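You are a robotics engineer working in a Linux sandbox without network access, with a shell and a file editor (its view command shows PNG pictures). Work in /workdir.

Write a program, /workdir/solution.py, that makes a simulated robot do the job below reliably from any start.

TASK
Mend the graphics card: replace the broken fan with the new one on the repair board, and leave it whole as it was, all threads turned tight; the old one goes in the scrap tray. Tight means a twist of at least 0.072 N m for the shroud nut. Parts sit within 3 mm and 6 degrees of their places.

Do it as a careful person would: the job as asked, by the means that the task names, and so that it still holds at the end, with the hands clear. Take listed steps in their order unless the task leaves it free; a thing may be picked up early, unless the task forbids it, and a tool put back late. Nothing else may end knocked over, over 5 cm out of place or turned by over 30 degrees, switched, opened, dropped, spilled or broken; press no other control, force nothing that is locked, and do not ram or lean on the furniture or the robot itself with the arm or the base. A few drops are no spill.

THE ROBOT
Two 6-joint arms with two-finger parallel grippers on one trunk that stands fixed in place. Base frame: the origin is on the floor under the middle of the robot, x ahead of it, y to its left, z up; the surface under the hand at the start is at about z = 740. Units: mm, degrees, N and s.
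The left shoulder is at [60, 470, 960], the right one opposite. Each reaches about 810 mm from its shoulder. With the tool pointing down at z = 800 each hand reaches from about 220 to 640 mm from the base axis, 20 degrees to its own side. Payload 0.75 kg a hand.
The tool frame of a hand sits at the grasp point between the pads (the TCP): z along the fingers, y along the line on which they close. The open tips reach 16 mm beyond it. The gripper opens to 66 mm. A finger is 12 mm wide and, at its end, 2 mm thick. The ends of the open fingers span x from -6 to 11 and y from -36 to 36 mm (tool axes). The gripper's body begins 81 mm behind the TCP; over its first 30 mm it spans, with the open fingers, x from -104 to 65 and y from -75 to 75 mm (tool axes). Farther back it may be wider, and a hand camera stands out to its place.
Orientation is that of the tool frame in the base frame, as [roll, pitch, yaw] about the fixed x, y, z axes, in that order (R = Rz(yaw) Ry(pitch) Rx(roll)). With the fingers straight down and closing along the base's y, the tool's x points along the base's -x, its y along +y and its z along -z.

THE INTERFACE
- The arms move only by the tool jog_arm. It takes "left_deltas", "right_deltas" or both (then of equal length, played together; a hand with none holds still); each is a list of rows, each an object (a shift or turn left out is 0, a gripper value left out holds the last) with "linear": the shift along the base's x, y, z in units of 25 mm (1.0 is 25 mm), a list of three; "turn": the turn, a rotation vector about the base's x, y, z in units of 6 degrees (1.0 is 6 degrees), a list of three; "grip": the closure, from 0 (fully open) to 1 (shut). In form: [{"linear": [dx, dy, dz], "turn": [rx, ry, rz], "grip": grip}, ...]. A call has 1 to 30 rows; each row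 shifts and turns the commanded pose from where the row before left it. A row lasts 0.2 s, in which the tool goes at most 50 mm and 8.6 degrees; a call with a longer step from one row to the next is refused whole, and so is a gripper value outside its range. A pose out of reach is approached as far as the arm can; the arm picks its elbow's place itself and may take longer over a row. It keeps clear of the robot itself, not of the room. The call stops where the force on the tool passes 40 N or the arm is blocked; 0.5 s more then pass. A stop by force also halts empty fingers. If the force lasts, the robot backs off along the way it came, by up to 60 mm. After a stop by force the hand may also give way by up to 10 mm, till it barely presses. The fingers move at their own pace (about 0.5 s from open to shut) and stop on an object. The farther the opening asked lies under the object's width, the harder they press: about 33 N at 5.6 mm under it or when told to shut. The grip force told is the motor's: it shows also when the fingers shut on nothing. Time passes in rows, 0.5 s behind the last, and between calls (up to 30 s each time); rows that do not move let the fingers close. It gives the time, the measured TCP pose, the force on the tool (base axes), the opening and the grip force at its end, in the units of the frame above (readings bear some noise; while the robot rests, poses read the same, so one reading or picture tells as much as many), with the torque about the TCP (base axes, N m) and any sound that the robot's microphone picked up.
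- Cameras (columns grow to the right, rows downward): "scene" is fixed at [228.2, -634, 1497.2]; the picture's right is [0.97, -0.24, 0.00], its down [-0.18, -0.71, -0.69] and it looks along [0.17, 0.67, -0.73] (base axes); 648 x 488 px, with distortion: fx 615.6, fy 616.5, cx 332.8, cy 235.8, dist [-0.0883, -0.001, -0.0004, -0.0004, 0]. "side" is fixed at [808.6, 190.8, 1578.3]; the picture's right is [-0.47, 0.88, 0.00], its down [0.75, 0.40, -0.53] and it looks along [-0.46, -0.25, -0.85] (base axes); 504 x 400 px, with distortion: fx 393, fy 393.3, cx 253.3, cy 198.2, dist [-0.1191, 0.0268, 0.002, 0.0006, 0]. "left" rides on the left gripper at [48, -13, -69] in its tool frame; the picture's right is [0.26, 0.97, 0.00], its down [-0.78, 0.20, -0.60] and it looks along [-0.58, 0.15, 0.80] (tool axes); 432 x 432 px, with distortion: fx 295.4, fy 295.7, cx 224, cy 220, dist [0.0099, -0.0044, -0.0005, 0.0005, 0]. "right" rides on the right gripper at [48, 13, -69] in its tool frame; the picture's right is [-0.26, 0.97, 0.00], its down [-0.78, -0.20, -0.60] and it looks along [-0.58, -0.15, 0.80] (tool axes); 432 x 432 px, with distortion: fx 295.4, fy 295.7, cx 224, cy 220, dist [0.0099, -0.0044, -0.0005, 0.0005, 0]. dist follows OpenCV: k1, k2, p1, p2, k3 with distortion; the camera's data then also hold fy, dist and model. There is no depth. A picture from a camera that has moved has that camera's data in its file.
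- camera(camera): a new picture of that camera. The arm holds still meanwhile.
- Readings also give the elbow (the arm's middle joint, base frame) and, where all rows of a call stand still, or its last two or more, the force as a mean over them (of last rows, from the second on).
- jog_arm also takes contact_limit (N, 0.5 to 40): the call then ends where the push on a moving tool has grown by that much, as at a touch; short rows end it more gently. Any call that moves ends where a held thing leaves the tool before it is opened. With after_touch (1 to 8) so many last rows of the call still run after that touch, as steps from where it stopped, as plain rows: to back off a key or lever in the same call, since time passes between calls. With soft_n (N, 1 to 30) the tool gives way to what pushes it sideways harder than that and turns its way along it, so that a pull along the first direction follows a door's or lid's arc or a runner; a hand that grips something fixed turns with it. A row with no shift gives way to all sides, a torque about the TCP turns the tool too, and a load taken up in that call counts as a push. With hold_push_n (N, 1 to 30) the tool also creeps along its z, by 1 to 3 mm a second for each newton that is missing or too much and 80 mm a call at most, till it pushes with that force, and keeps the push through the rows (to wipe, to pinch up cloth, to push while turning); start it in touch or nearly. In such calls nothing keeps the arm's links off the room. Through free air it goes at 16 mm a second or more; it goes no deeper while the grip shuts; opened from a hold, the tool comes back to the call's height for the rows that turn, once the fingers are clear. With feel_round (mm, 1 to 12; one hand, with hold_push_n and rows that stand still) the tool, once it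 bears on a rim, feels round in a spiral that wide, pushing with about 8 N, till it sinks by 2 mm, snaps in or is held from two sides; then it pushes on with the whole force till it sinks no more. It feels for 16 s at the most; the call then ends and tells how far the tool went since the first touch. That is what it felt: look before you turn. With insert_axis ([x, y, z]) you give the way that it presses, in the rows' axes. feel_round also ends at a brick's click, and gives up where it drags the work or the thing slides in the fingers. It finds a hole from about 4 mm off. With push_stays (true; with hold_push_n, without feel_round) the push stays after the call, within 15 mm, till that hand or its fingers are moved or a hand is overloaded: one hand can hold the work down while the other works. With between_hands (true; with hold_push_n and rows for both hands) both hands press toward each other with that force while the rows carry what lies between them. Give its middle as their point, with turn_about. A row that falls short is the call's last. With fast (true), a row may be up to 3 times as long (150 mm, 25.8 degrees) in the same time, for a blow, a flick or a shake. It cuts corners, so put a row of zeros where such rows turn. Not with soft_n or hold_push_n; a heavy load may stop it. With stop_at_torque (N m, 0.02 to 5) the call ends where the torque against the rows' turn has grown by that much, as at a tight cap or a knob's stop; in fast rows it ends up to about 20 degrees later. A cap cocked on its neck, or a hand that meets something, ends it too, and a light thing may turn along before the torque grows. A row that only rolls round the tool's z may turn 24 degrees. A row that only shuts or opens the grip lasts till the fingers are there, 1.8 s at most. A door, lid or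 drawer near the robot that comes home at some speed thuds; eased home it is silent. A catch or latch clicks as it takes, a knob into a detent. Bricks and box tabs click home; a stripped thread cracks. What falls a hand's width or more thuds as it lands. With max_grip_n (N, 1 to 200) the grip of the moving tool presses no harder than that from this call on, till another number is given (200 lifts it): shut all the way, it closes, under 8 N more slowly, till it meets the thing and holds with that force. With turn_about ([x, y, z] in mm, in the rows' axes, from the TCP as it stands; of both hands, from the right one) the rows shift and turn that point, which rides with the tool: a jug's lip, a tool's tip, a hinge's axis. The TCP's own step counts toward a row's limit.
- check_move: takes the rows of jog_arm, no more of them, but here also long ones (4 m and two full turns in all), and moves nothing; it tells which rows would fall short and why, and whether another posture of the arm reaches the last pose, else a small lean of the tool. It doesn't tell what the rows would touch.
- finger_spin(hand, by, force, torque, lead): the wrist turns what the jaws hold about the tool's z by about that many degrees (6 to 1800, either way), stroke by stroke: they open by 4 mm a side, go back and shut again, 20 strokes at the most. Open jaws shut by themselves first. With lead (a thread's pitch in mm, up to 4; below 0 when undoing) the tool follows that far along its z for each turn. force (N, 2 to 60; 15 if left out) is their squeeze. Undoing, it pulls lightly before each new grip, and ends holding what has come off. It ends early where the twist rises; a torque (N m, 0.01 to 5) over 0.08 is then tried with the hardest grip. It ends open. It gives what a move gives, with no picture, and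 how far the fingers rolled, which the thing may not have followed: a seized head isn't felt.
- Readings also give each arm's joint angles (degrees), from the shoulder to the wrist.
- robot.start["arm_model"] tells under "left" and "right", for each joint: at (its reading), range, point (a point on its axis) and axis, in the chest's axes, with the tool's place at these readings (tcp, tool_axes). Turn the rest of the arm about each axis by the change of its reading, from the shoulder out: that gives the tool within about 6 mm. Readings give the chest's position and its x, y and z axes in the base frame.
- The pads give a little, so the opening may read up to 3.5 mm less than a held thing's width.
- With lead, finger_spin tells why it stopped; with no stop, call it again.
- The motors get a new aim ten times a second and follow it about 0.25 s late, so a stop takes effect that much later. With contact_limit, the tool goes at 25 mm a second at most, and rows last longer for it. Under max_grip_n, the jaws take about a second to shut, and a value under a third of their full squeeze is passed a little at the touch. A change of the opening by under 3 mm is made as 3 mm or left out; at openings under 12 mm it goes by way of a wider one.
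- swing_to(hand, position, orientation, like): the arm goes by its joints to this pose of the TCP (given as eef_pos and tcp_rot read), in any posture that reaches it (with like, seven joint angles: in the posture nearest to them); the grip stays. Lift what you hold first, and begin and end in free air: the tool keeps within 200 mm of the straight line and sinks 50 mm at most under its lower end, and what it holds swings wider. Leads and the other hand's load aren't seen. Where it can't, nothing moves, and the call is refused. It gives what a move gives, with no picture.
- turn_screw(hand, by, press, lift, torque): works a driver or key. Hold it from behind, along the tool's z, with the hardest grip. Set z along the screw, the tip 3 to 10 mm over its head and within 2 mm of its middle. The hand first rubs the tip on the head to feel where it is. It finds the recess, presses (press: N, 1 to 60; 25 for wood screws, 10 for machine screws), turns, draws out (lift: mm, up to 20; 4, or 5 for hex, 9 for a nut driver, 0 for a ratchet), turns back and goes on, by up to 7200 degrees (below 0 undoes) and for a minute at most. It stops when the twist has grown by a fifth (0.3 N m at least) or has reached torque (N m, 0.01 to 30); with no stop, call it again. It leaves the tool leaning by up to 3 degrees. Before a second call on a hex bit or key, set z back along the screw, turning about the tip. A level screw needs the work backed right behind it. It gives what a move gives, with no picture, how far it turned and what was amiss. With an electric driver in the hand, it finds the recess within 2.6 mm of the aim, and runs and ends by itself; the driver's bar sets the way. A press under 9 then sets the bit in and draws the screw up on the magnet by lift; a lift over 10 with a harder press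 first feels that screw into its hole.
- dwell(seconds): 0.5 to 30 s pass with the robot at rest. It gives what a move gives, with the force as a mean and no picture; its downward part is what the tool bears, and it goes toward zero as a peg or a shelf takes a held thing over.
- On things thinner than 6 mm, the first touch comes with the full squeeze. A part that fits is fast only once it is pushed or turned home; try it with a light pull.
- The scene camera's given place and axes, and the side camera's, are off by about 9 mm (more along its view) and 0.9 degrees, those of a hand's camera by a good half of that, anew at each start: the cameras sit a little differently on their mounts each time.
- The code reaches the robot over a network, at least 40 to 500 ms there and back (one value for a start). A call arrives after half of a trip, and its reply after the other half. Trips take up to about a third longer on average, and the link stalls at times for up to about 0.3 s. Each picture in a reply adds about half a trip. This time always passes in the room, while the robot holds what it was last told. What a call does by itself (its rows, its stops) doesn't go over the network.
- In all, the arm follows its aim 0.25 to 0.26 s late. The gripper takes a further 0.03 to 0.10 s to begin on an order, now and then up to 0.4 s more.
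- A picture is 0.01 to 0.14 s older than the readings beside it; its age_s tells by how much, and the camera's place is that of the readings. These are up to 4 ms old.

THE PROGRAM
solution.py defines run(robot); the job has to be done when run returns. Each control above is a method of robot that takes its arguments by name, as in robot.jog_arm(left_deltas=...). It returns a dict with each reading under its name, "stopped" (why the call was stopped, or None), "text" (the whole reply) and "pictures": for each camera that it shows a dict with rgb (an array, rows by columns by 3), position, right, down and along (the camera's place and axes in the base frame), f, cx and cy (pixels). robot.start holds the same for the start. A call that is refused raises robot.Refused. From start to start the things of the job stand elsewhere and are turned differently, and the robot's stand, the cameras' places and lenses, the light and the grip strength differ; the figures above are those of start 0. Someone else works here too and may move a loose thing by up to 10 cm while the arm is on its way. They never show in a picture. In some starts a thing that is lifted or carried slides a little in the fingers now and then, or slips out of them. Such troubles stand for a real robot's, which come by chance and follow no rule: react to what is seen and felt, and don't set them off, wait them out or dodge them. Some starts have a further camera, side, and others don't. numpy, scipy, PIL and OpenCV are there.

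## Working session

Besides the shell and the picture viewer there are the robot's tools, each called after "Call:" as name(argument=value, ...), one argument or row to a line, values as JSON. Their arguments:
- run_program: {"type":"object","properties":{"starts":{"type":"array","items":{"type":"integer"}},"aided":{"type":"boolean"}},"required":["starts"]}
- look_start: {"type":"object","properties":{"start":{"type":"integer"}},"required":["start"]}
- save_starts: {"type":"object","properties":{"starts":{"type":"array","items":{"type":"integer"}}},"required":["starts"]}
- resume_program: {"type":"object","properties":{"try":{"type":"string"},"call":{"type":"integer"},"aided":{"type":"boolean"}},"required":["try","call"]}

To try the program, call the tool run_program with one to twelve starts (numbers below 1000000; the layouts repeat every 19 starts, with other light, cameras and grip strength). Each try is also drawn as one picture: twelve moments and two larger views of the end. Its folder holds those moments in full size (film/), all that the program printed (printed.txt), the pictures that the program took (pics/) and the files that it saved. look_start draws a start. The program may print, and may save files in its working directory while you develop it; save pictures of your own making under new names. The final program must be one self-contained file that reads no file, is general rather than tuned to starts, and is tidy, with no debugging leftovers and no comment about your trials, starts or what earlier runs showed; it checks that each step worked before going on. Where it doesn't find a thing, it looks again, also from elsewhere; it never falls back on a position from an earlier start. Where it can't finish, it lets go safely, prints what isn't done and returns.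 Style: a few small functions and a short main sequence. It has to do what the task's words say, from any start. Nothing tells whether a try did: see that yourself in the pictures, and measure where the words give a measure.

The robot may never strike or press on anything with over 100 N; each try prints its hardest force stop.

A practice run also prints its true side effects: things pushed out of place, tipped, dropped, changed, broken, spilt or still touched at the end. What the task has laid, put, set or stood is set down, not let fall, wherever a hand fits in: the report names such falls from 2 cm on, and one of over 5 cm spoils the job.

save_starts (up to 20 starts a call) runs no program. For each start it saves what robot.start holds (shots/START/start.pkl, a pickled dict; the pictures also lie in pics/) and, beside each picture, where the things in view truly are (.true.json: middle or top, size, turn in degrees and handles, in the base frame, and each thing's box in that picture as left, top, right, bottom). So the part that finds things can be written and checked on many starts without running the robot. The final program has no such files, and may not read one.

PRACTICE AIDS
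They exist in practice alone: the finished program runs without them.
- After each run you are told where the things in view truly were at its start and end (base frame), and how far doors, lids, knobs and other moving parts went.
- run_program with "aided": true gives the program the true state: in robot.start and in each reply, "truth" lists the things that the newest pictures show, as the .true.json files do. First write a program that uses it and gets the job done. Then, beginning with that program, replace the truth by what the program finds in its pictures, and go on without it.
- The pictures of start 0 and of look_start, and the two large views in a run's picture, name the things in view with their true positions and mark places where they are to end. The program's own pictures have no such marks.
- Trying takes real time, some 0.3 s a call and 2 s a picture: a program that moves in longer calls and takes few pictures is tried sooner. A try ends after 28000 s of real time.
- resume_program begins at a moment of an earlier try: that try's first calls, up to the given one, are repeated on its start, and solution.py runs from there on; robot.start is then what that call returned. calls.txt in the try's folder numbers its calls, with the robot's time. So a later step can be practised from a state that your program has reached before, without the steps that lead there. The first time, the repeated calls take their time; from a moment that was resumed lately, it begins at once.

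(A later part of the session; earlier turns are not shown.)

View /workdir/dev/o.png

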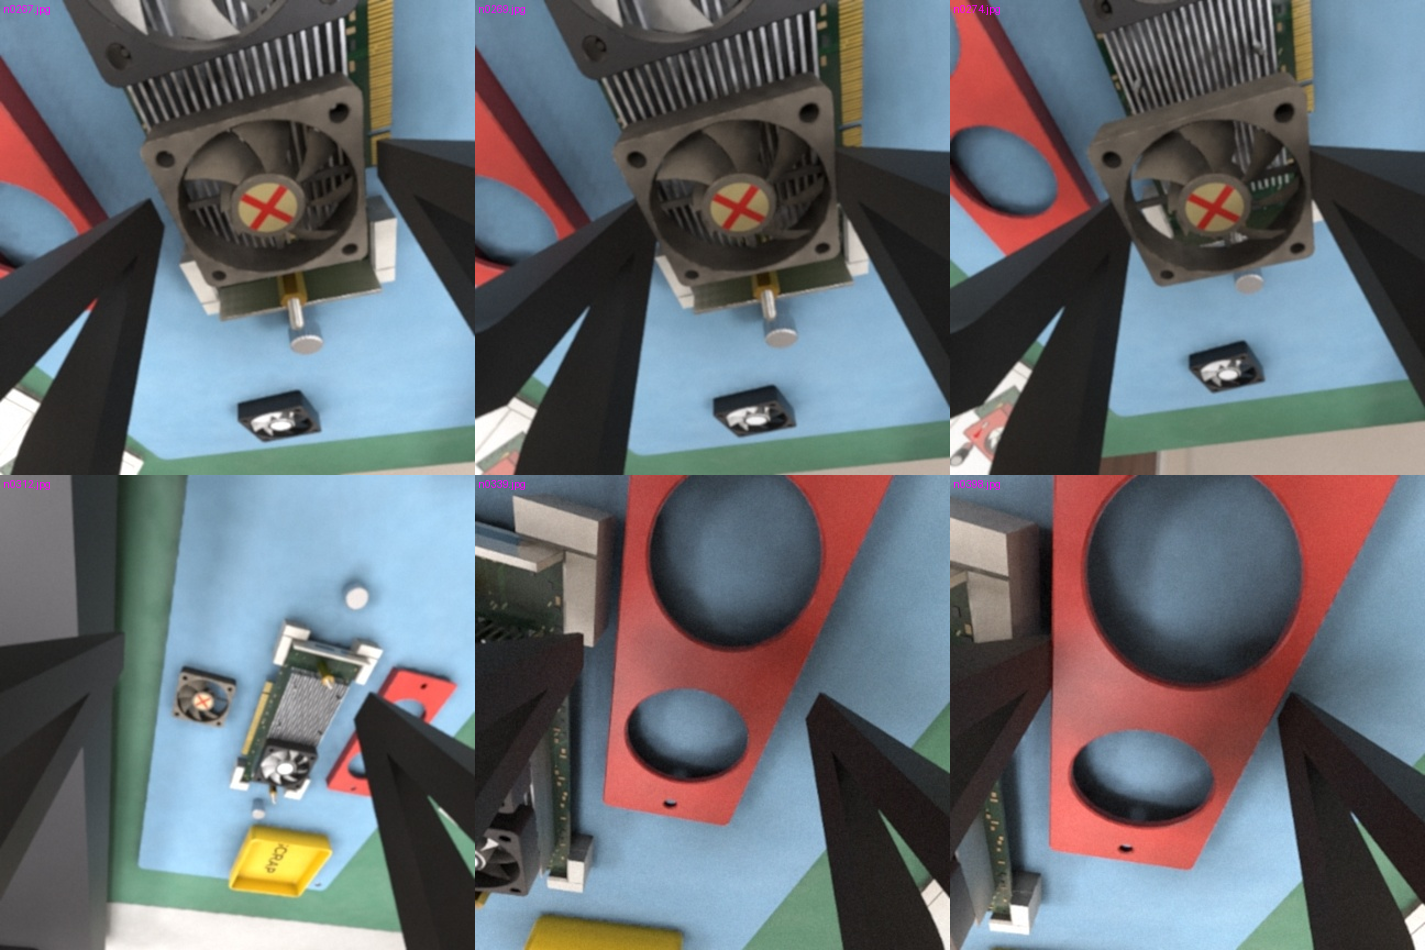

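```bash
cd /workdir && for s in 103 106; do sed -n '/STEP 11/,/STEP 12/p' runs/022_start$s/log.txt | grep -v locate | cut -c1-200 | tail -13; done; for s in 100 101 102 103 104 105 106 107 108 109 111; do echo $s $(grep -B1 -A1 "stop_at_torque" runs/022_start$s/log.txt | grep -o "stopped in row [0-9]*\|roll [-0-9.]* w [0-9.]*" | sed 's/stopped in row/S/' | tr '\n' ' '); done; grep -h "pressed" runs/022_start1*/log.txt | grep "w 14" | cut -c1-60 | awk '{print}' | wc -l; grep -h "pressed" runs/022_start1*/log.txt | grep "w 14" | sed 's/.*load \[//; s/\].*//' | awk '{printf "(%s %s %s) ", $1,$2,$3}'
```

```text
rolled right # 528 tool [ -0.9  -68.57  63.95] roll 132.7 w 14.3 F [3.0, 2.6, -1.6] -0.04 [(342, -60, 799, -109, 0), (342, -198, 800, -97, 0)]
rolled right # 535 tool [ -1.   -67.07  63.65] roll 132.7 w 14.6 F [0.6, -0.5, -0.8] -0.03 [(342, -60, 799, -109, 0), (342, -198, 799, -35, 0)]
  # 544 jog_arm {'stop_at_torque': 0.08000000000000002} ['stopped in row 12 (right hand): the torque grew by the amount asked; the commanded pose is now the measured one']
rolled right # 544 tool [ -0.8  -68.46  63.15] roll -60.0 w 14.3 F [0.9, 0.2, -0.2] -0.06 [(343, -60, 799, -109, 0), (342, -198, 799, -115, 0)]
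rolled right # 547 tool [ -0.9  -68.46  62.95] roll -32.0 w 14.6 F [2.3, 2.3, -1.1] 0.2 [(343, -60, 799, -109, 0), (342, -198, 799, -116, 0)]
  refit right nut # 552 0.47 by [ 0.04 -0.06 -3.98  0.04  0.02 -0.  ] at [ -0.11 -69.36  41.02] [(343, -60, 799, -109, 0), (342, -198, 799, -116, 0)]
the right nut is not tight # 552
  # 567 jog_arm {'stop_at_torque': 0.08000000000000002} ['stopped in row 3 (right hand): the torque grew by the amount asked; the commanded pose is now the measured one']
rolled right # 567 tool [ -0.3  -68.45  67.13] roll -154.2 w 14.6 F [1.7, 2.4, -0.5] -0.06 [(342, -60, 799, -109, 0), (342, -198, 799, -116, 0)]
  # 570 jog_arm {'stop_at_torque': 0.1} ['stopped in row 3 (right hand): the torque grew by the amount asked; the commanded pose is now the measured one']
rolled right # 570 tool [ -0.   -68.34  67.13] roll -151.7 w 14.6 F [1.7, 2.0, 5.6] 0.02 [(343, -60, 799, -109, 0), (343, -198, 799, -116, 0)]
  refit right nut # 575 0.47 by [ 0.04 -0.04 -0.19  0.09  0.03 -0.  ] at [ -0.07 -69.41  40.83] [(343, -60, 799, -109, 0), (343, -198, 799, -116, 0)]
STEP 12 withdraw # 575 t 1076.5 cpu 41
rolled right # 539 tool [  1.27 -69.51  64.07] roll 132.4 w 14.2 F [1.5, 2.3, 0.0] 0.01 [(293, 41, 800, -172, 0), (293, -97, 800, -84, 0)]
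rolled right # 546 tool [  1.21 -70.22  61.74] roll 132.9 w 14.1 F [-1.2, -2.0, 3.5] 0.08 [(292, 41, 799, -172, 0), (292, -97, 799, -22, 0)]
  # 554 jog_arm {'stop_at_torque': 0.08000000000000002} ['stopped in row 11 (right hand): the torque grew by the amount asked; the commanded pose is now the measured one']
rolled right # 554 tool [  1.56 -70.24  62.88] roll -70.8 w 14.2 F [0.8, 1.6, 5.6] -0.04 [(293, 41, 799, -172, 0), (293, -97, 799, -114, 0)]
rolled right # 557 tool [  0.78 -69.27  63.17] roll -42.2 w 14.2 F [0.5, 1.1, 0.1] 0.2 [(293, 41, 799, -172, 0), (292, -97, 799, -120, 0)]
  refit right nut # 562 0.78 by [ 0.02 -0.16 -3.88  0.08  0.03 -0.  ] at [  1.44 -69.37  40.45] [(293, 41, 799, -172, 0), (292, -97, 799, -121, 0)]
the right nut is not tight # 562
  # 582 jog_arm {'stop_at_torque': 0.08000000000000002} ['stopped in row 3 (right hand): the torque grew by the amount asked; the commanded pose is now the measured one']
rolled right # 582 tool [  0.35 -69.97  66.13] roll -158.3 w 14.2 F [0.9, 1.1, 0.9] 0.01 [(293, 41, 799, -172, 0), (293, -97, 799, -122, 0)]
  # 585 jog_arm {'stop_at_torque': 0.1} ['stopped in row 3 (right hand): the torque grew by the amount asked; the commanded pose is now the measured one']
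rolled right # 585 tool [  0.45 -70.36  66.23] roll -157.7 w 14.2 F [0.4, 2.0, -0.4] 0.01 [(293, 41, 799, -172, 0), (293, -97, 799, -122, 0)]
  refit right nut # 590 0.72 by [ 0.03 -0.09  0.45  0.01 -0.03 -0.  ] at [  1.48 -69.45  40.9 ] [(293, 41, 799, -172, 0), (293, -97, 799, -122, 0)]
STEP 12 withdraw # 590 t 903.2 cpu 32
100 roll 132.7 w 14.5 S 10 roll -77.2 w 14.3 S 3 roll -75.8 w 14.3 roll 132.4 w 14.3 S 9 roll -82.7 w 14.4 S 5 roll -76.4 w 14.3
101 roll 132.7 w 14.2 S 11 roll -68.6 w 14.2 S 3 roll -68.9 w 14.2 roll 132.5 w 14.2 S 9 roll -81.3 w 14.2 S 3 roll -81.8 w 14.0
102 roll 132.9 w 14.5 S 9 roll -81.4 w 14.2 S 4 roll -76.9 w 14.2 roll 132.6 w 14.2 S 9 roll -83.3 w 14.2 S 3 roll -82.1 w 14.2
103 roll 132.7 w 14.6 S 11 roll -64.4 w 14.6 S 5 roll -59.2 w 14.6 roll 132.7 w 14.6 S 12 roll -60.0 w 14.3 S 3 roll -154.2 w 14.6 S 3 roll -151.7 w 14.6
104 roll 132.9 w 14.6 S 11 roll -62.1 w 14.3 S 3 roll -62.1 w 14.3 roll 132.6 w 14.2 S 9 roll -85.9 w 14.2 S 3 roll -83.6 w 14.0
105 roll 132.6 w 14.5 S 12 roll -52.1 w 14.5 S 4 roll -48.9 w 14.5 roll 132.2 w 14.3 S 10 roll -77.5 w 14.7 S 9 roll -63.3 w 14.3
106 roll 132.3 w 14.2 S 10 roll -79.2 w 14.2 S 3 roll -78.7 w 14.2 roll 132.9 w 14.1 S 11 roll -70.8 w 14.2 S 3 roll -158.3 w 14.2 S 3 roll -157.7 w 14.2
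107 roll 132.8 w 14.5 S 11 roll -65.8 w 14.5 S 3 roll -65.5 w 14.5 roll 132.4 w 14.5 S 12 roll -64.9 w 14.5 S 6 roll -59.4 w 14.5
108 roll 132.8 w 14.4 S 9 roll -86.3 w 14.4 S 3 roll -85.7 w 14.4 roll 132.5 w 14.4 S 9 roll -82.4 w 14.1 S 5 roll -76.6 w 14.1
109 roll 132.8 w 14.3 S 10 roll -80.3 w 14.3 S 4 roll -76.5 w 14.3 roll 132.1 w 14.3 S 10 roll -75.9 w 14.2 S 3 roll -73.2 w 14.2
111 roll 133.2 w 14.3 S 11 roll -70.6 w 14.3 S 3 roll -70.2 w 14.3 roll 133.0 w 14.3 S 9 roll -86.8 w 14.3 S 4 roll -83.5 w 14.3
50
(1.04 129.8 -0.25) (0.68 -130.41 -0.58) (-0.31 69.49 44.37) (-0.45 -69.54 44.2) (-73.47 70.2 -0.49) (0.58 -128.94 -0.27) (-0.31 68.42 44.27) (-0.6 -68.79 45.12) (0.58 130.22 -0.74) (-74.39 -70.56 0.3) (0.23 68.87 44.16) (0.19 -70.18 48.45) (0.5 -72.34 48.02) (2.21 -68.96 45.14) (0.18 129.33 0.4) (-0.09 -129.59 -0.95) (-0.25 68.83 44.35) (0.18 -69.7 44.6) (-0.92 131.31 -0.34) (-0.07 -130.21 -0.63) (-0.55 69.84 44.42) (0.2 -69.48 44.39) (0.71 128.7 -0.83) (0.38 -130. -0.94) (-1. 69.46 44.14) (0.37 -69.58 44.99) (0.51 127.8 0.62) (0.62 -129.53 -1.77) (0.73 69.73 47.58) (-0.2 68.73 45.12) (1.27 -68.79 44.41) (1.68 128.17 -0.58) (0.29 -128.51 -0.36) (0.03 68.96 44.27) (0.52 -69.19 43.95) (-75.25 67.88 -0.27) (-0.39 -130.02 -0.96) (-1.08 68.55 45.75) (-0.02 -69.82 44.26) (-0.33 130.06 -0.61) (-0.67 -129.72 0.38) (0.12 68.97 45.26) (0.2 -68.76 44.81) (0.21 128.5 -0.65) (0.93 -129.24 0.58) (-1.77 130.82 0.87) (0.51 -129.66 -0.67) (-0.26 67.81 44.95) (-0.4 -67.66 47.87) (0.25 -69.79 43.87) 
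```

```bash
cd /workdir && head -12 runs/022_start107/log.txt | cut -c1-200; ls runs/022_start107/pics | head -20; sed -n '/STEP 6/,/STEP 7/p' runs/022_start100/log.txt | cut -c1-200 | head -8
```

```text
STEP 0 prepare # 0 t 0 cpu 0
the left camera does not show its fingers # 10
STEP 1 survey # 23 t 18.7 cpu 1
  refit shroud # 26 0.99 by [ 0.21 -0.4   0.86 -1.29 -0.31 -0.49] at [ 30.21 -37.4   28.86] [(393, -28, 783, -90, 0)]
  refit shroud # 28 0.99 by [ 0.58  1.06 -0.07 -0.03 -0.25 -0.19] at [ 30.8  -36.36  28.77] [(393, -28, 783, -90, 0)]
  locate left # 29 True 173 0.99 1 jump [ 1.29 -3.37  0.5   1.26  0.47  0.01]
  locate left # 32 True 170 0.98 1 jump [-0.21 -0.71  0.42  0.16 -0.07 -0.11]
  refit shroud # 36 0.95 by [ 0.34 -0.08 -1.55 -1.47 -1.63 -0.52] at [ 40.34 -29.06  26.45] [(393, -28, 783, -90, 0)]
  refit shroud # 38 0.98 by [-1.69 -2.2  -2.03 -0.09 -0.43 -0.07] at [ 38.82 -31.39  24.43] [(393, -28, 783, -90, 0)]
  locate right # 39 True 171 0.98 1 jump [ 3.72 -4.04  2.48  1.48  1.39 -0.  ]
  locate right # 41 True 167 0.97 1 jump [ 2.57 -0.61 -0.18  0.08  0.68 -0.12]
  refit scrap tray # 46 1.00 by [-0.07  1.03 -0.21 -0.57 -0.63 -0.08] at [  51.93 -233.97   -0.21] [(453, -263, 760, -90, 0)]
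000_left.json
000_left.png
000_right.json
000_right.png
000_scene.json
000_scene.png
000_side.json
000_side.png
003_right.json
003_right.png
005_right.json
005_right.png
009_left.json
009_left.png
011_left.json
011_left.png
018_right.json
018_right.png
020_right.json
020_right.png
STEP 6 install new fan # 271 t 405.6 cpu 19
  locate left # 275 False 0 0.00 7 jump [0. 0. 0. 0. 0. 0.]
  refit new fan # 275 0.88 by [ 3.1  -0.94 -0.36  0.04 -0.03  0.33] at [ -4.06 231.83  -0.84] [(391, 253, 754, 130, 0), (393, -9, 780, -90, 0)]
  locate left # 277 False 0 0.00 7 jump [0. 0. 0. 0. 0. 0.]
  refit new fan # 277 0.12 by [  1.44 -10.42   2.36  -0.1    0.1    2.36] at [  3.8  224.81   1.44] [(436, 208, 754, 133, 0), (393, -9, 780, -90, 0)]
the new fan is not where it was # 277
  refit new fan # 283 1.00 by [ 0.45 -0.66 -1.59  0.57  1.58 -1.49] at [ 40.85 188.22  -1.59] [(436, 208, 754, 133, 0), (393, -9, 780, -90, 0)]
  refit new fan # 285 0.86 by [ 0.14 -0.34  0.67 -0.67 -1.05 -0.25] at [ 40.7  187.86  -0.93] [(436, 208, 754, 133, 0), (393, -9, 780, -90, 0)]
```

```bash
cd /workdir && wc dev/core.py dev/job.py dev/dbg.py && cat dev/core.py
```

```text
  565  3319 26659 dev/core.py
  359  1793 15780 dev/job.py
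  112   804  5794 dev/dbg.py
 1036  5916 48233 total
import cv2
import numpy as np
from numpy.linalg import inv, norm
from scipy.ndimage import gaussian_filter1d, map_coordinates
from scipy.spatial.transform import Rotation


class Mishap(Exception):
    """A step did not go as it was meant to."""


# ---------------------------------------------------------------- poses

def pose(place=(0, 0, 0), turn=(0, 0, 0)):
    """A 4 x 4 pose from a place and a rotation vector in degrees."""
    T = np.eye(4)
    T[:3, :3] = cv2.Rodrigues(np.radians(np.array(turn, float)))[0]
    T[:3, 3] = place
    return T


def turn_of(R):
    return Rotation.from_matrix(R[:3, :3]).as_rotvec(degrees=True)


def gap(goal, T):
    """The shift and the turn that take pose T to the goal."""
    return np.r_[goal[:3, 3] - T[:3, 3], turn_of(goal[:3, :3] @ T[:3, :3].T)]


def carry(T, points):
    return np.asarray(points, float) @ T[:3, :3].T + T[:3, 3]


def raised(T, height):
    return pose((0, 0, height)) @ T


def flat(place, yaw=0):
    return pose(place, (0, 0, yaw))


def downward(place, yaw=0, lean=0):
    """The tool pointing down; a lean takes the wrist to the camera's side."""
    return flat(place, yaw) @ pose(turn=(0, 180 - lean, 0))


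def heading(T):
    return np.degrees(np.arctan2(-T[0, 1], T[1, 1]))


def wrapped(angle, period=360):
    return (angle + period / 2) % period - period / 2


def tilt(T):
    return np.degrees(np.arccos(np.clip(T[2, 2], -1, 1)))


def between(A, B, turn, share):
    """The pose part way from A to B, on a way that changes the heading by turn."""
    end = flat((0, 0, 0), -turn) @ B
    T = flat((0, 0, 0), turn * share) @ pose(turn=gap(end, A)[3:] * share) @ A
    T[:3, 3] = A[:3, 3] + (B[:3, 3] - A[:3, 3]) * share
    return T


# ---------------------------------------------------------------- outlines
# An outline has a row for each sample: point, direction along the edge, direction out of the thing.

def line(a, b, out, step=2.5):
    a, b = np.array(a, float), np.array(b, float)
    count = max(2, int(norm(b - a) / step))
    share = (np.arange(count)[:, None] + 0.5) / count
    return np.c_[a + (b - a) * share, np.tile(np.r_[(b - a) / norm(b - a), out], (count, 1))]


def ring(middle, radius, sign=1, count=40):
    angle = np.arange(count) * 2 * np.pi / count
    out = np.c_[np.cos(angle), np.sin(angle), 0 * angle]
    return np.c_[np.array(middle) + radius * out, np.cross((0, 0, 1), out), sign * out]


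def rectangle(x, y, z, corner):
    return np.vstack([line((s * x, corner - y, z), (s * x, y - corner, z), (s, 0, 0)) for s in (-1, 1)]
                     + [line((corner - x, s * y, z), (x - corner, s * y, z), (0, s, 0)) for s in (-1, 1)])


def hexagon(middle, radius):
    corners = ring(middle, radius, count=6)[:, :3]
    return np.vstack([line(0.85 * a + 0.15 * b, 0.15 * a + 0.85 * b, (a + b) / 2 - middle, 0.8)
                      for a, b in zip(corners, np.roll(corners, 1, 0))])


def facing(outline, eye):
    """Which samples have their wall turned to the eye."""
    sight = eye - outline[:, :3]
    return (sight * outline[:, 6:]).sum(1) > 0.03 * norm(sight, axis=1)


def silhouette(outline, eye, depth):
    """The outline of an upright prism: walls that face the eye end at their foot."""
    seen = outline.copy()
    seen[facing(outline, eye), 2] -= depth
    return seen


# A shape gives, for an eye's place, a thing's outlines, each with the picture layer in which the thing stands out.

def shroud_shape(eye):
    outline = np.vstack([rectangle(29.05, 78.1, 13, 4)] + [ring((0, y, 13), 22.85, -1) for y in (-31, 31)])
    return [("red", outline[~facing(outline, eye)])]


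def fan_shape(eye):
    holes = [ring((x, y, 12), 2.15, count=12) for x in (-20, 20) for y in (-20, 20)]
    return [("dark", np.vstack(holes + [silhouette(rectangle(25, 25, 12, 4), eye, 12)])),
            ("pale", ring((0, 0, 11.65), 7.6, count=32))]


def nut_shape(eye):
    foot = ring((0, 0, 0), 6.05)
    return [("steel", ring((0, 0, 19.4), 8.16)), ("cool", foot[facing(foot, eye)])]


def tray_shape(eye):
    return [("warm", silhouette(rectangle(55, 65, 25, 8), eye, 25))]


def card_shape(eye):
    contacts = rectangle(2.9, 43.9, 11.7, 0.5) + np.r_[-37.2, -2.5, np.zeros(7)]
    return [("warm", np.vstack([contacts] + [hexagon((0, y, 38.5), 4.68) for y in (-69, 69)]))]


def finger_outline(width):
    edges = []
    for s in (-1, 1):
        y = s * width / 2
        edges += [line((8.7, y + s * 3.1, 14.2), (15.9, y + s * 17.5, -20), (1, s, 1), 1.5),
                  line((-1.9, y + s * 0.15, 13.4), (-21.2, y + s * 5.5, -40), (-1, -s, 0), 2),
                  line((7, y, 16.1), (0.4, y - s * 0.1, 15.9), (0, 0, 1), 0.8)]
    return [("dark", np.vstack(edges))]


def finger_bodies(width):
    corners = np.array([(8.3, 0, 16), (8.3, 2.4, 16), (-1, 0, 16), (-1, 2.4, 16), (20, 5.5, -40),
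                        (20, 26, -40), (-21, 5.5, -40), (-27, 7, -56), (-27, 30, -56), (16, 7, -56)])
    return [(corners + (0, width / 2, 0)) * (1, s, 1) for s in (-1, 1)]


# ---------------------------------------------------------------- pictures

class Picture:
    """A camera's picture, with the means to fit outlines to its edges."""

    def __init__(self, data):
        self.rgb = data["rgb"]
        self.focal = np.array([data["f"], data.get("fy", data["f"])])
        self.centre = np.array([data["cx"], data["cy"]])
        self.dist = np.array(data.get("dist", np.zeros(5)), float)
        self.given = pose(data["position"], turn_of(np.c_[data["right"], data["down"], data["along"]]))
        self.hidden = np.zeros(self.rgb.shape[:2], np.uint8)
        r, g, b = np.moveaxis(self.rgb.astype(np.float32), 2, 0)
        self.layers = {"red": r - g, "cool": g - r, "warm": r - b, "pale": r, "steel": np.minimum(r - b, g - r + 30),
                       "dark": -12 * np.sqrt(np.maximum(np.maximum(r, g), b))}

    def project(self, points):
        """Pixels of points that are given in the camera's frame."""
        k1, k2, p1, p2, k3 = self.dist
        x, y = (points[:, :2] / np.maximum(points[:, 2:], 1)).T
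        rr = np.minimum(x * x + y * y, 2)
        radial = 1 + rr * (k1 + rr * (k2 + rr * k3))
        return np.c_[x * radial + 2 * p1 * x * y + p2 * (rr + 2 * x * x),
                     y * radial + 2 * p2 * x * y + p1 * (rr + 2 * y * y)] * self.focal + self.centre

    def hide(self, view, body, windows=()):
        """Leaves out what lies behind a convex body, but for the windows in it."""
        cover = np.zeros_like(self.hidden)
        for points, value in [(body, 1)] + [(window, 0) for window in windows]:
            hull = cv2.convexHull(self.project(carry(view, points)).clip(-3000, 3000).astype(np.int32))
            cv2.fillConvexPoly(cover, hull, value)
            cv2.polylines(cover, [hull], True, 1, 6)
        self.hidden |= cover

    def shows(self, pixels):
        cell = np.round(pixels).astype(int)
        within = cell.clip(4, np.array(self.hidden.shape[::-1]) - 5)
        return (cell == within).all(1) & (self.hidden[within[:, 1], within[:, 0]] == 0)

    def sample(self, layer, view, points):
        """A layer's values at those of the points that show."""
        pixels = self.project(carry(view, points))
        return map_coordinates(self.layers[layer], pixels[self.shows(pixels)].T[::-1], order=1)

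    def trace(self, view, outline):
        """Pixels and outward normals of an outline."""
        pixels, along, out = (self.project(carry(view, outline[:, :3] + 0.2 * step))
                              for step in (0, outline[:, 3:6], outline[:, 6:]))
        normals = (along - pixels)[:, ::-1] * (1, -1)
        normals *= np.sign((normals * (out - pixels)).sum(1, keepdims=True))
        return pixels, normals / (norm(normals, axis=1, keepdims=True) + 1e-9)

    def edges(self, layer, pixels, normals, reach):
        """How far along each normal the layer falls off; NaN where it doesn't."""
        steps = np.arange(-reach - 2, reach + 2.1, 0.5)
        probes = pixels[:, None] + steps[:, None] * normals[:, None]
        aside = normals[:, None, ::-1] * (1, -1)
        profile = sum(map_coordinates(self.layers[layer], (probes + k * aside).T[::-1], order=1, mode="nearest")
                      for k in (-1, 0, 1)).T / 3
        fall = -2 * gaussian_filter1d(profile, 1.4, axis=1, order=1)
        before, here, after = fall[:, 3:-5], fall[:, 4:-4], fall[:, 5:-3]
        peaks = here * ((here >= before) & (here >= after) & (here > 4)) * np.exp(-0.5 * (steps[4:-4] / reach) ** 2)
        best = np.arange(len(pixels)), peaks.argmax(1)
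        bend = np.minimum(before[best] - 2 * here[best] + after[best], -1e-6)
        offset = steps[4:-4][best[1]] + 0.25 * (before[best] - after[best]) / bend
        return np.where(peaks[best] > 0, offset, np.nan)

    def match(self, view, shape, reach):
        """The visible samples of a shape, with the edge pixels found for them and their normals."""
        found = [np.zeros((0, 7))]
        for layer, outline in shape(inv(view)[:3, 3]):
            pixels, normals = self.trace(view, outline)
            seen = self.shows(pixels)
            if seen.any():
                offset = self.edges(layer, pixels[seen], normals[seen], reach)
                found.append(np.c_[outline[seen, :3], pixels[seen] + offset[:, None] * normals[seen], normals[seen]])
        return np.vstack(found)

    def miss(self, view, found):
        return ((found[:, 3:5] - self.project(carry(view, found[:, :3]))) * found[:, 5:]).sum(1)


def fit(sights, guess, spread, reach, start=None):
    """Refines parameters, known as guess with covariance spread, until shapes lie on their edges.

    A sight is (picture, view, shape): view(x) is the shape's pose in the camera's frame, and
    shape(eye) gives its outlines. Returns the parameters, their covariance, and for how many
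    samples, and what share of those in view, an edge lies within a pixel.
    """
    x, prior = np.array(guess if start is None else start, float), inv(spread)
    for reach in [r for r in (20, 14, 10, 7, 5, 3.5, 2.5, 2) if r <= reach]:
        found = [picture.match(view(x), shape, reach) for picture, view, shape in sights]

        def misses(values):
            return np.concatenate([picture.miss(view(values), f) for (picture, view, _), f in zip(sights, found)])

        miss = misses(x)
        known = np.isfinite(miss)
        slope = np.stack([(miss - misses(x + step))[known] / 0.01 for step in np.eye(len(x)) * 0.01], 1)
        change = np.zeros(len(x))
        for scale in reach / np.array([1, 2, 3, 3.5, 3.5]):
            weight = (1 + ((miss[known] - slope @ change) / scale) ** 2) ** -2 / (reach / 2) ** 2
            information = slope.T @ (slope * weight[:, None]) + prior
            change = np.linalg.solve(information, slope.T @ (weight * miss[known]) - prior @ (x - guess))
        x = x + change
    hits = int((np.abs(misses(x)) < 1).sum())
    return x, inv(information), hits, hits / max(len(miss), 1)


def best_start(sight, guess, spread, count=600):
    """Of many parameters drawn around the guess, those that put the shape most nearly on edges."""
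    picture, view, shape = sight
    draws = np.random.default_rng(0).multivariate_normal(guess, spread, count)
    scores = np.zeros(count)
    for layer, outline in shape(inv(view(guess))[:3, 3]):
        smooth = cv2.GaussianBlur(picture.layers[layer], (0, 0), 3)
        slope = np.dstack(np.gradient(smooth)[::-1])
        for i, x in enumerate(draws):
            pixels, normals = picture.trace(view(x), outline)
            seen = picture.shows(pixels)
            columns, rows = np.round(pixels[seen]).astype(int).T
            scores[i] += (-(slope[rows, columns] * normals[seen]).sum(1)).clip(0, 8).sum()
    return draws[np.argsort(-scores)[:6]]


def search(sights, guess, spread):
    """A fit from the best of several starts, for a guess that is only rough."""
    fits = [fit(sights, guess, spread, 14, start) for start in best_start(sights[0], guess, spread)]
    return max(fits, key=lambda result: result[2])


# ---------------------------------------------------------------- things

class Thing:
    """A part or the tray. Its frame lies under its middle; its pose is given in the card's frame."""

    def __init__(self, name, shape, size, symmetry, seat=None, rise=0, depth=3, sure=0.8, windows=()):
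        self.name, self.shape, self.size, self.windows = name, shape, np.array(size), windows
        self.symmetry = symmetry   # the least turn after which it is the same again
        self.seat = seat           # its pose on the card
        self.rise = rise           # how far above its seat it meets its pins or studs
        self.depth = depth         # how far above its foot the fingertips take it
        self.sure = sure           # the share of its outline that has to show where it lies free
        self.pose, self.lost = None, False

    @property
    def corners(self):
        return np.array([(x, y, z) for x in (-0.5, 0.5) for y in (-0.5, 0.5) for z in (0, 1)]) * self.size

    @property
    def seated(self):
        return self.pose is not None and self.seat is not None and not self.lost and self.sits(self.pose)

    def sits(self, T):
        """Whether a pose is that of its seat."""
        off = gap(T, self.seat)
        return norm(off[:2]) < 3 and off[2] < 1.5 and tilt(T) < 4

    def refit(self, picture, view, start, spread):
        """Its pose near start, and the share of its outline that the picture shows there."""
        sights = [(picture, lambda x: view @ start @ pose(x[:3], x[3:]), self.shape)]
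        guess, spread = np.zeros(6), np.diag(spread) ** 2
        x, _, hits, share = fit(sights, guess, spread, 5)
        if share < self.sure:
            farther = search(sights, guess, spread)
            if farther[2] > 1.15 * hits:
                x, _, hits, share = farther
        samples = sum(len(outline) for _, outline in self.shape(inv(view @ start)[:3, 3]))
        return start @ pose(x[:3], x[3:]), min(share, 2 * hits / samples)

    def spot(self, picture, view, level=0):
        """Poses at a level, likeliest first, at which its outline follows the picture's edges."""
        ys, xs = np.mgrid[-420:420, -240:280]
        pixels = picture.project(carry(view, np.c_[xs.ravel(), ys.ravel(), np.full(xs.size, level + self.size[2])]))
        yaws = np.arange(0, self.symmetry, 250 / self.size.max())
        scores = np.zeros((len(yaws),) + xs.shape, np.float32)
        for layer, outline in self.shape(np.array([0, 0, 1e4])):
            plan = cv2.remap(picture.layers[layer], pixels.astype(np.float32).reshape(*xs.shape, 2), None, 1)
            slope = np.array(np.gradient(cv2.GaussianBlur(plan, (0, 0), 1.3))[::-1])
            slope *= picture.shows(pixels).reshape(xs.shape) / (norm(slope, axis=0) + 3)
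            for score, yaw in zip(scores, yaws):
                turned = flat((0, 0, 0), yaw)
                columns, rows, _ = np.round(carry(turned, outline[:, :3]) + 85).astype(int).T
                for part, out in zip(slope, carry(turned, outline[:, 6:]).T):
                    kernel = np.zeros((171, 171), np.float32)
                    np.add.at(kernel, (rows, columns), -out)
                    score += cv2.filter2D(part, -1, kernel, borderType=cv2.BORDER_CONSTANT)
        best = scores.max(0)
        for _ in range(4):
            cell = np.unravel_index(best.argmax(), best.shape)
            yield flat((xs[cell], ys[cell], level), wrapped(yaws[scores[:, cell[0], cell[1]].argmax()], self.symmetry))
            best[np.hypot(xs - xs[cell], ys - ys[cell]) < self.size[0] / 2] = 0


# ---------------------------------------------------------------- arms

JOINTS = [0, 1, 3, 4, 5, 6]
FRICTION = np.array([0.13, 0.8, 0.37, 0.14, 0.16, 0.1])   # degrees by which each joint trails its command
SMALLEST = np.array([0.04, 0.08, 0.07, 0.1, 0.1, 0.15])   # degrees below which a joint is left alone
STIFFNESS = np.array([1.0, 2.3, 2.7, 0.6, 1.3, 0.2])      # N m per degree
WORK_AREA = np.array([360, 0, 748])                       # the middle of what lies before the robot, base frame
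OFFSETS = np.array([1.2, 0.8, 0.8, 2.5, 2.5, 5.0])        # degrees by which each joint's reading may be off


class Arm:
    """One arm and its camera. Poses are true poses in the card's frame."""

    def __init__(self, robot, side):
        self.robot, self.side, self.sign = robot, side, 1 if side == "left" else -1
        self.yaw = -90 * self.sign
        self.rest = downward((20, 350 * self.sign, 200), self.yaw)
        model, chest = robot.start["arm_model"][side], np.array(robot.start["chest position"])
        self.at = np.array(model["at"])[JOINTS]
        self.range = np.array(model["range"])[JOINTS]
        self.points = np.array(model["point"])[JOINTS] + chest
        self.axes = np.array(model["axis"])[JOINTS]
        self.axes /= norm(self.axes, axis=1, keepdims=True)
        self.tcp = pose(model["tcp"] + chest, turn_of(np.array(model["tool_axes"]).T))
        self.errors = np.r_[np.zeros(6), -WORK_AREA, 0]   # joint offsets, then the base's place and yaw
        self.spread = np.diag(np.r_[OFFSETS, 12, 12, 5, 5] ** 2)
        self.friction, self.sag = FRICTION, np.array([0, -1.1, -0.4, 0, 0, 0])
        self.q = self.at
        self.read(robot.start)
        self.command, self.halted = self.reading.copy(), False   # after a halt the command is only roughly known
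        self.mount = inv(self.reading) @ Picture(robot.start["pictures"][side]).given
        self.load = self.grasp = None

    def chain(self, q):
        """The tool's pose in the base frame at these joint angles, and its change per degree."""
        T, axes, points = np.eye(4), [], []
        for axis, point, angle in zip(self.axes, self.points, q - self.at):
            axes.append(T[:3, :3] @ axis)
            points.append(carry(T, point))
            joint = pose(point, axis * angle)
            joint[:3, 3] -= joint[:3, :3] @ point
            T = T @ joint
        T = T @ self.tcp
        return T, np.r_[np.radians(np.cross(axes, T[:3, 3] - points)).T, np.transpose(axes)]

    def solve(self, goal, q):
        """The joint angles, near q, for a pose in the base frame."""
        for _ in range(40):
            T, slope = self.chain(q)
            step = np.linalg.solve(slope.T @ slope + 1e-3 * np.eye(6), slope.T @ gap(goal, T))
            q = (q + step / max(1, np.abs(step).max() / 12)).clip(*self.range.T)
            if np.abs(step).max() < 0.003:
                break
        return q

    def placed(self, errors):
        return flat(errors[6:9], errors[9]) @ self.chain(self.q + errors[:6])[0]

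    @property
    def tool(self):
        return self.placed(self.errors)

    @property
    def held(self):
        return self.tool @ self.grasp

    @property
    def view(self):
        return inv(self.tool @ self.mount)

    @property
    def rolled(self):
        """The wrist's roll, clockwise as seen from above."""
        return -self.sign * self.q[5]

    def in_base(self, T):
        return inv(flat(self.errors[6:9], self.errors[9])) @ T

    def anchor(self, T):
        """Makes a flat pose the origin of the arm's frame."""
        base = inv(T) @ flat(self.errors[6:9], self.errors[9])
        self.errors[6:] = *base[:3, 3], heading(base)

    def angles_for(self, goal, near):
        return self.solve(self.in_base(goal), near + self.errors[:6]) - self.errors[:6]

    def stretch(self, goal):
        """The share of its easy reach that a pose takes; poses too near the trunk count as beyond it."""
        T = self.in_base(goal)
        return norm(carry(T, (0, 0, -200)) - self.points[1]) / 584 + (T[0, 3] < 250)

    def read(self, reply):
        self.reply, before = reply, self.q
        turn = Rotation.from_euler("xyz", reply[self.side + "_tcp_rot"], degrees=True)
        self.reading = pose(reply[self.side + "_eef_pos"], turn.as_rotvec(degrees=True))
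        self.q = self.solve(self.reading, np.array(reply[self.side + "_joint angles"])[JOINTS])
        self.width = reply[self.side + "_width"]
        self.spread[:6, :6] += np.diag(np.minimum(0.03 + 0.01 * np.abs(self.q - before), 0.15) ** 2)

    def jog(self, rows, **options):
        for first in range(0, len(rows), 30):
            self.read(self.robot.jog_arm(**{self.side + "_deltas": rows[first:first + 30]}, **options))
            if self.reply["stopped"] or "out of reach" in self.reply["text"]:
                self.command, self.halted = self.chain(self.q + self.sag)[0], True
                break

    def swing(self, goal):
        """A move by the joints, after which the commanded pose is known exactly."""
        q = self.angles_for(goal, self.q * (1, 1, 1, 1, 1, 0)) + self.sag
        self.command, self.halted = self.chain(q)[0], False
        turn = Rotation.from_matrix(self.command[:3, :3]).as_euler("xyz", degrees=True)
        self.read(self.robot.swing_to(hand=self.side, position=list(self.command[:3, 3]), orientation=list(turn),
                                      like=list(np.insert(q, 2, 0))))

    def rows_to(self, q, longest=48):
        """The rows that take the command to these joint angles."""
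        goal = self.chain(q)[0]
        step, self.command = gap(goal, self.command), goal
        count = int(max(norm(step[:3]) / longest, norm(step[3:]) / 8.4)) + 1
        return [{"linear": list(step[:3] / 25 / count), "turn": list(step[3:] / 6 / count)} for _ in range(count)]

    def steer(self, goal, step=30, free=True):
        """One straight move, with each joint's command leading it by what its friction takes."""
        start, q, rows = self.tool, self.q, []
        turn = self.rolled - wrapped(self.rolled - heading(goal) + heading(start))
        count = int(max(norm(gap(goal, start)[:3]) / step, abs(turn) / 7.5, norm(goal[:3, 2] - start[:3, 2]) * 10)) + 1
        for i in range(1, count + 1):
            onward = self.angles_for(between(start, goal, turn, i / count), q)
            way = np.clip((onward - q) * count / SMALLEST, -1, 1)
            if i == 1:
                rows += self.rows_to(q + self.sag + 0.7 * way * self.friction)
            q = onward
            rows += self.rows_to(q + self.sag + way * self.friction)
        self.jog(rows)
        if free and not self.reply["stopped"]:
            short = (q - self.q).clip(-1, 1) * (np.abs(way) == 1)
            self.sag += short * (0.7 if count > 3 else 0.35)
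            self.friction = (self.friction + 0.12 * short * way).clip(0.6 * FRICTION, 1.6 * FRICTION)

    def go(self, goal, within, step=30):
        """Steers through free air until the tool is that near its goal."""
        for attempt in range(14):
            self.steer(goal, step)
            if self.reply["stopped"]:
                raise Mishap(f"the {self.side} arm was stopped: {self.reply['stopped']}")
            miss = gap(goal, self.tool)
            if max(norm(miss[:2]), abs(miss[2]) / 2, norm(miss[3:])) < within * (1 + attempt / 8):
                return
        if norm(miss[:3]) > 3 * within + 3:
            raise Mishap(f"the {self.side} arm fell short")

    def lean_on(self, force):
        """Leaves the joints where they are, pressing down with this force (pulling, below 0)."""
        torque = np.degrees(self.chain(self.q)[1][2]) / 1000 * -force
        self.jog(self.rows_to(self.q + self.sag + torque / STIFFNESS, 3))

    def roll_to(self, angle, step=23.5, **options):
        """Rolls the wrist, and tells whether a rising twist ended that."""
        turn = angle - self.rolled
        count = int(abs(turn) / step) + 1
        rows = [{"turn": list(self.command[:3, 2] * turn / 6 / count)}] * count
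        self.command = self.command @ pose(turn=(0, 0, turn))
        self.jog(rows, **options)
        if self.reply["stopped"] and "torque" not in self.reply["stopped"]:
            raise Mishap(f"the {self.side} wrist was stopped: {self.reply['stopped']}")
        return bool(self.reply["stopped"])

    def open(self, width, **options):
        self.jog([{"grip": float(np.clip(1 - width / 66, 0, 1))}], **options)

    def unroll(self):
        self.roll_to(wrapped(self.rolled + heading(self.tool) - self.yaw))

    def picture(self):
        """A new picture, from which the load's pose in the hand is corrected; fingers and load are left out of it."""
        picture = Picture(self.robot.camera(camera=self.side)["pictures"][self.side])
        for body in finger_bodies(self.width):
            picture.hide(inv(self.mount), body)
        if self.load:
            grasp, share = self.load.refit(picture, inv(self.mount), self.grasp, (0.7, 1.5, 1.5, 3, 1, 1.5))
            if share > 0.6 * self.load.sure:
                self.grasp = grasp
            picture.hide(inv(self.mount) @ self.grasp, self.load.corners, self.load.windows)
        return picture

    def calibrate(self):
        """Finds how the camera sits on its mount, from the fingers at two openings."""
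        sights, given = [], self.mount
        for width in (38, 66):
            self.open(width)
            outline = finger_outline(self.width)
            picture = Picture(self.robot.camera(camera=self.side)["pictures"][self.side])
            sights.insert(0, (picture, lambda x: inv(given @ pose(x[:3], x[3:])), lambda eye, o=outline: o))
        x, _, hits, share = search(sights, np.zeros(6), np.diag([3.5] * 3 + [0.5] * 3) ** 2)
        self.mount = given @ pose(x[:3], x[3:])
        return share

    def locate(self, picture, marks):
        """Corrects the arm's errors from a picture of things that are fixed in the card's frame."""
        sights = [(picture, lambda x, T=mark.pose: inv(self.placed(x) @ self.mount) @ T, mark.shape) for mark in marks]
        self.spread[6:, 6:] += np.diag([0.3, 0.3, 0.1, 0.15]) ** 2
        result = fit(sights, self.errors, self.spread, 7)
        if result[3] < 0.6:
            result = max(result, search(sights, self.errors, self.spread), key=lambda r: r[2])
        if result[2] > 30 and result[3] > 0.5:
            self.errors, self.spread = result[:2]
            return True
        return False

    def bring(self, goal, within, step=30):
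        """Takes the load to a pose."""
        self.go(goal @ inv(self.grasp), within, step)
        if not self.holds(self.load):
            raise Mishap(f"the {self.load.name} left the fingers")

    def holds(self, thing):
        return abs(self.width - thing.size[0] + 1) < 4

    def grip(self, thing, lean=0):
        """The tool's pose in the frame of a thing that it holds."""
        return downward((0, 0, thing.depth + 8.3 * np.sin(np.radians(lean))), self.yaw, lean) @ pose((0, 0, -16))
```

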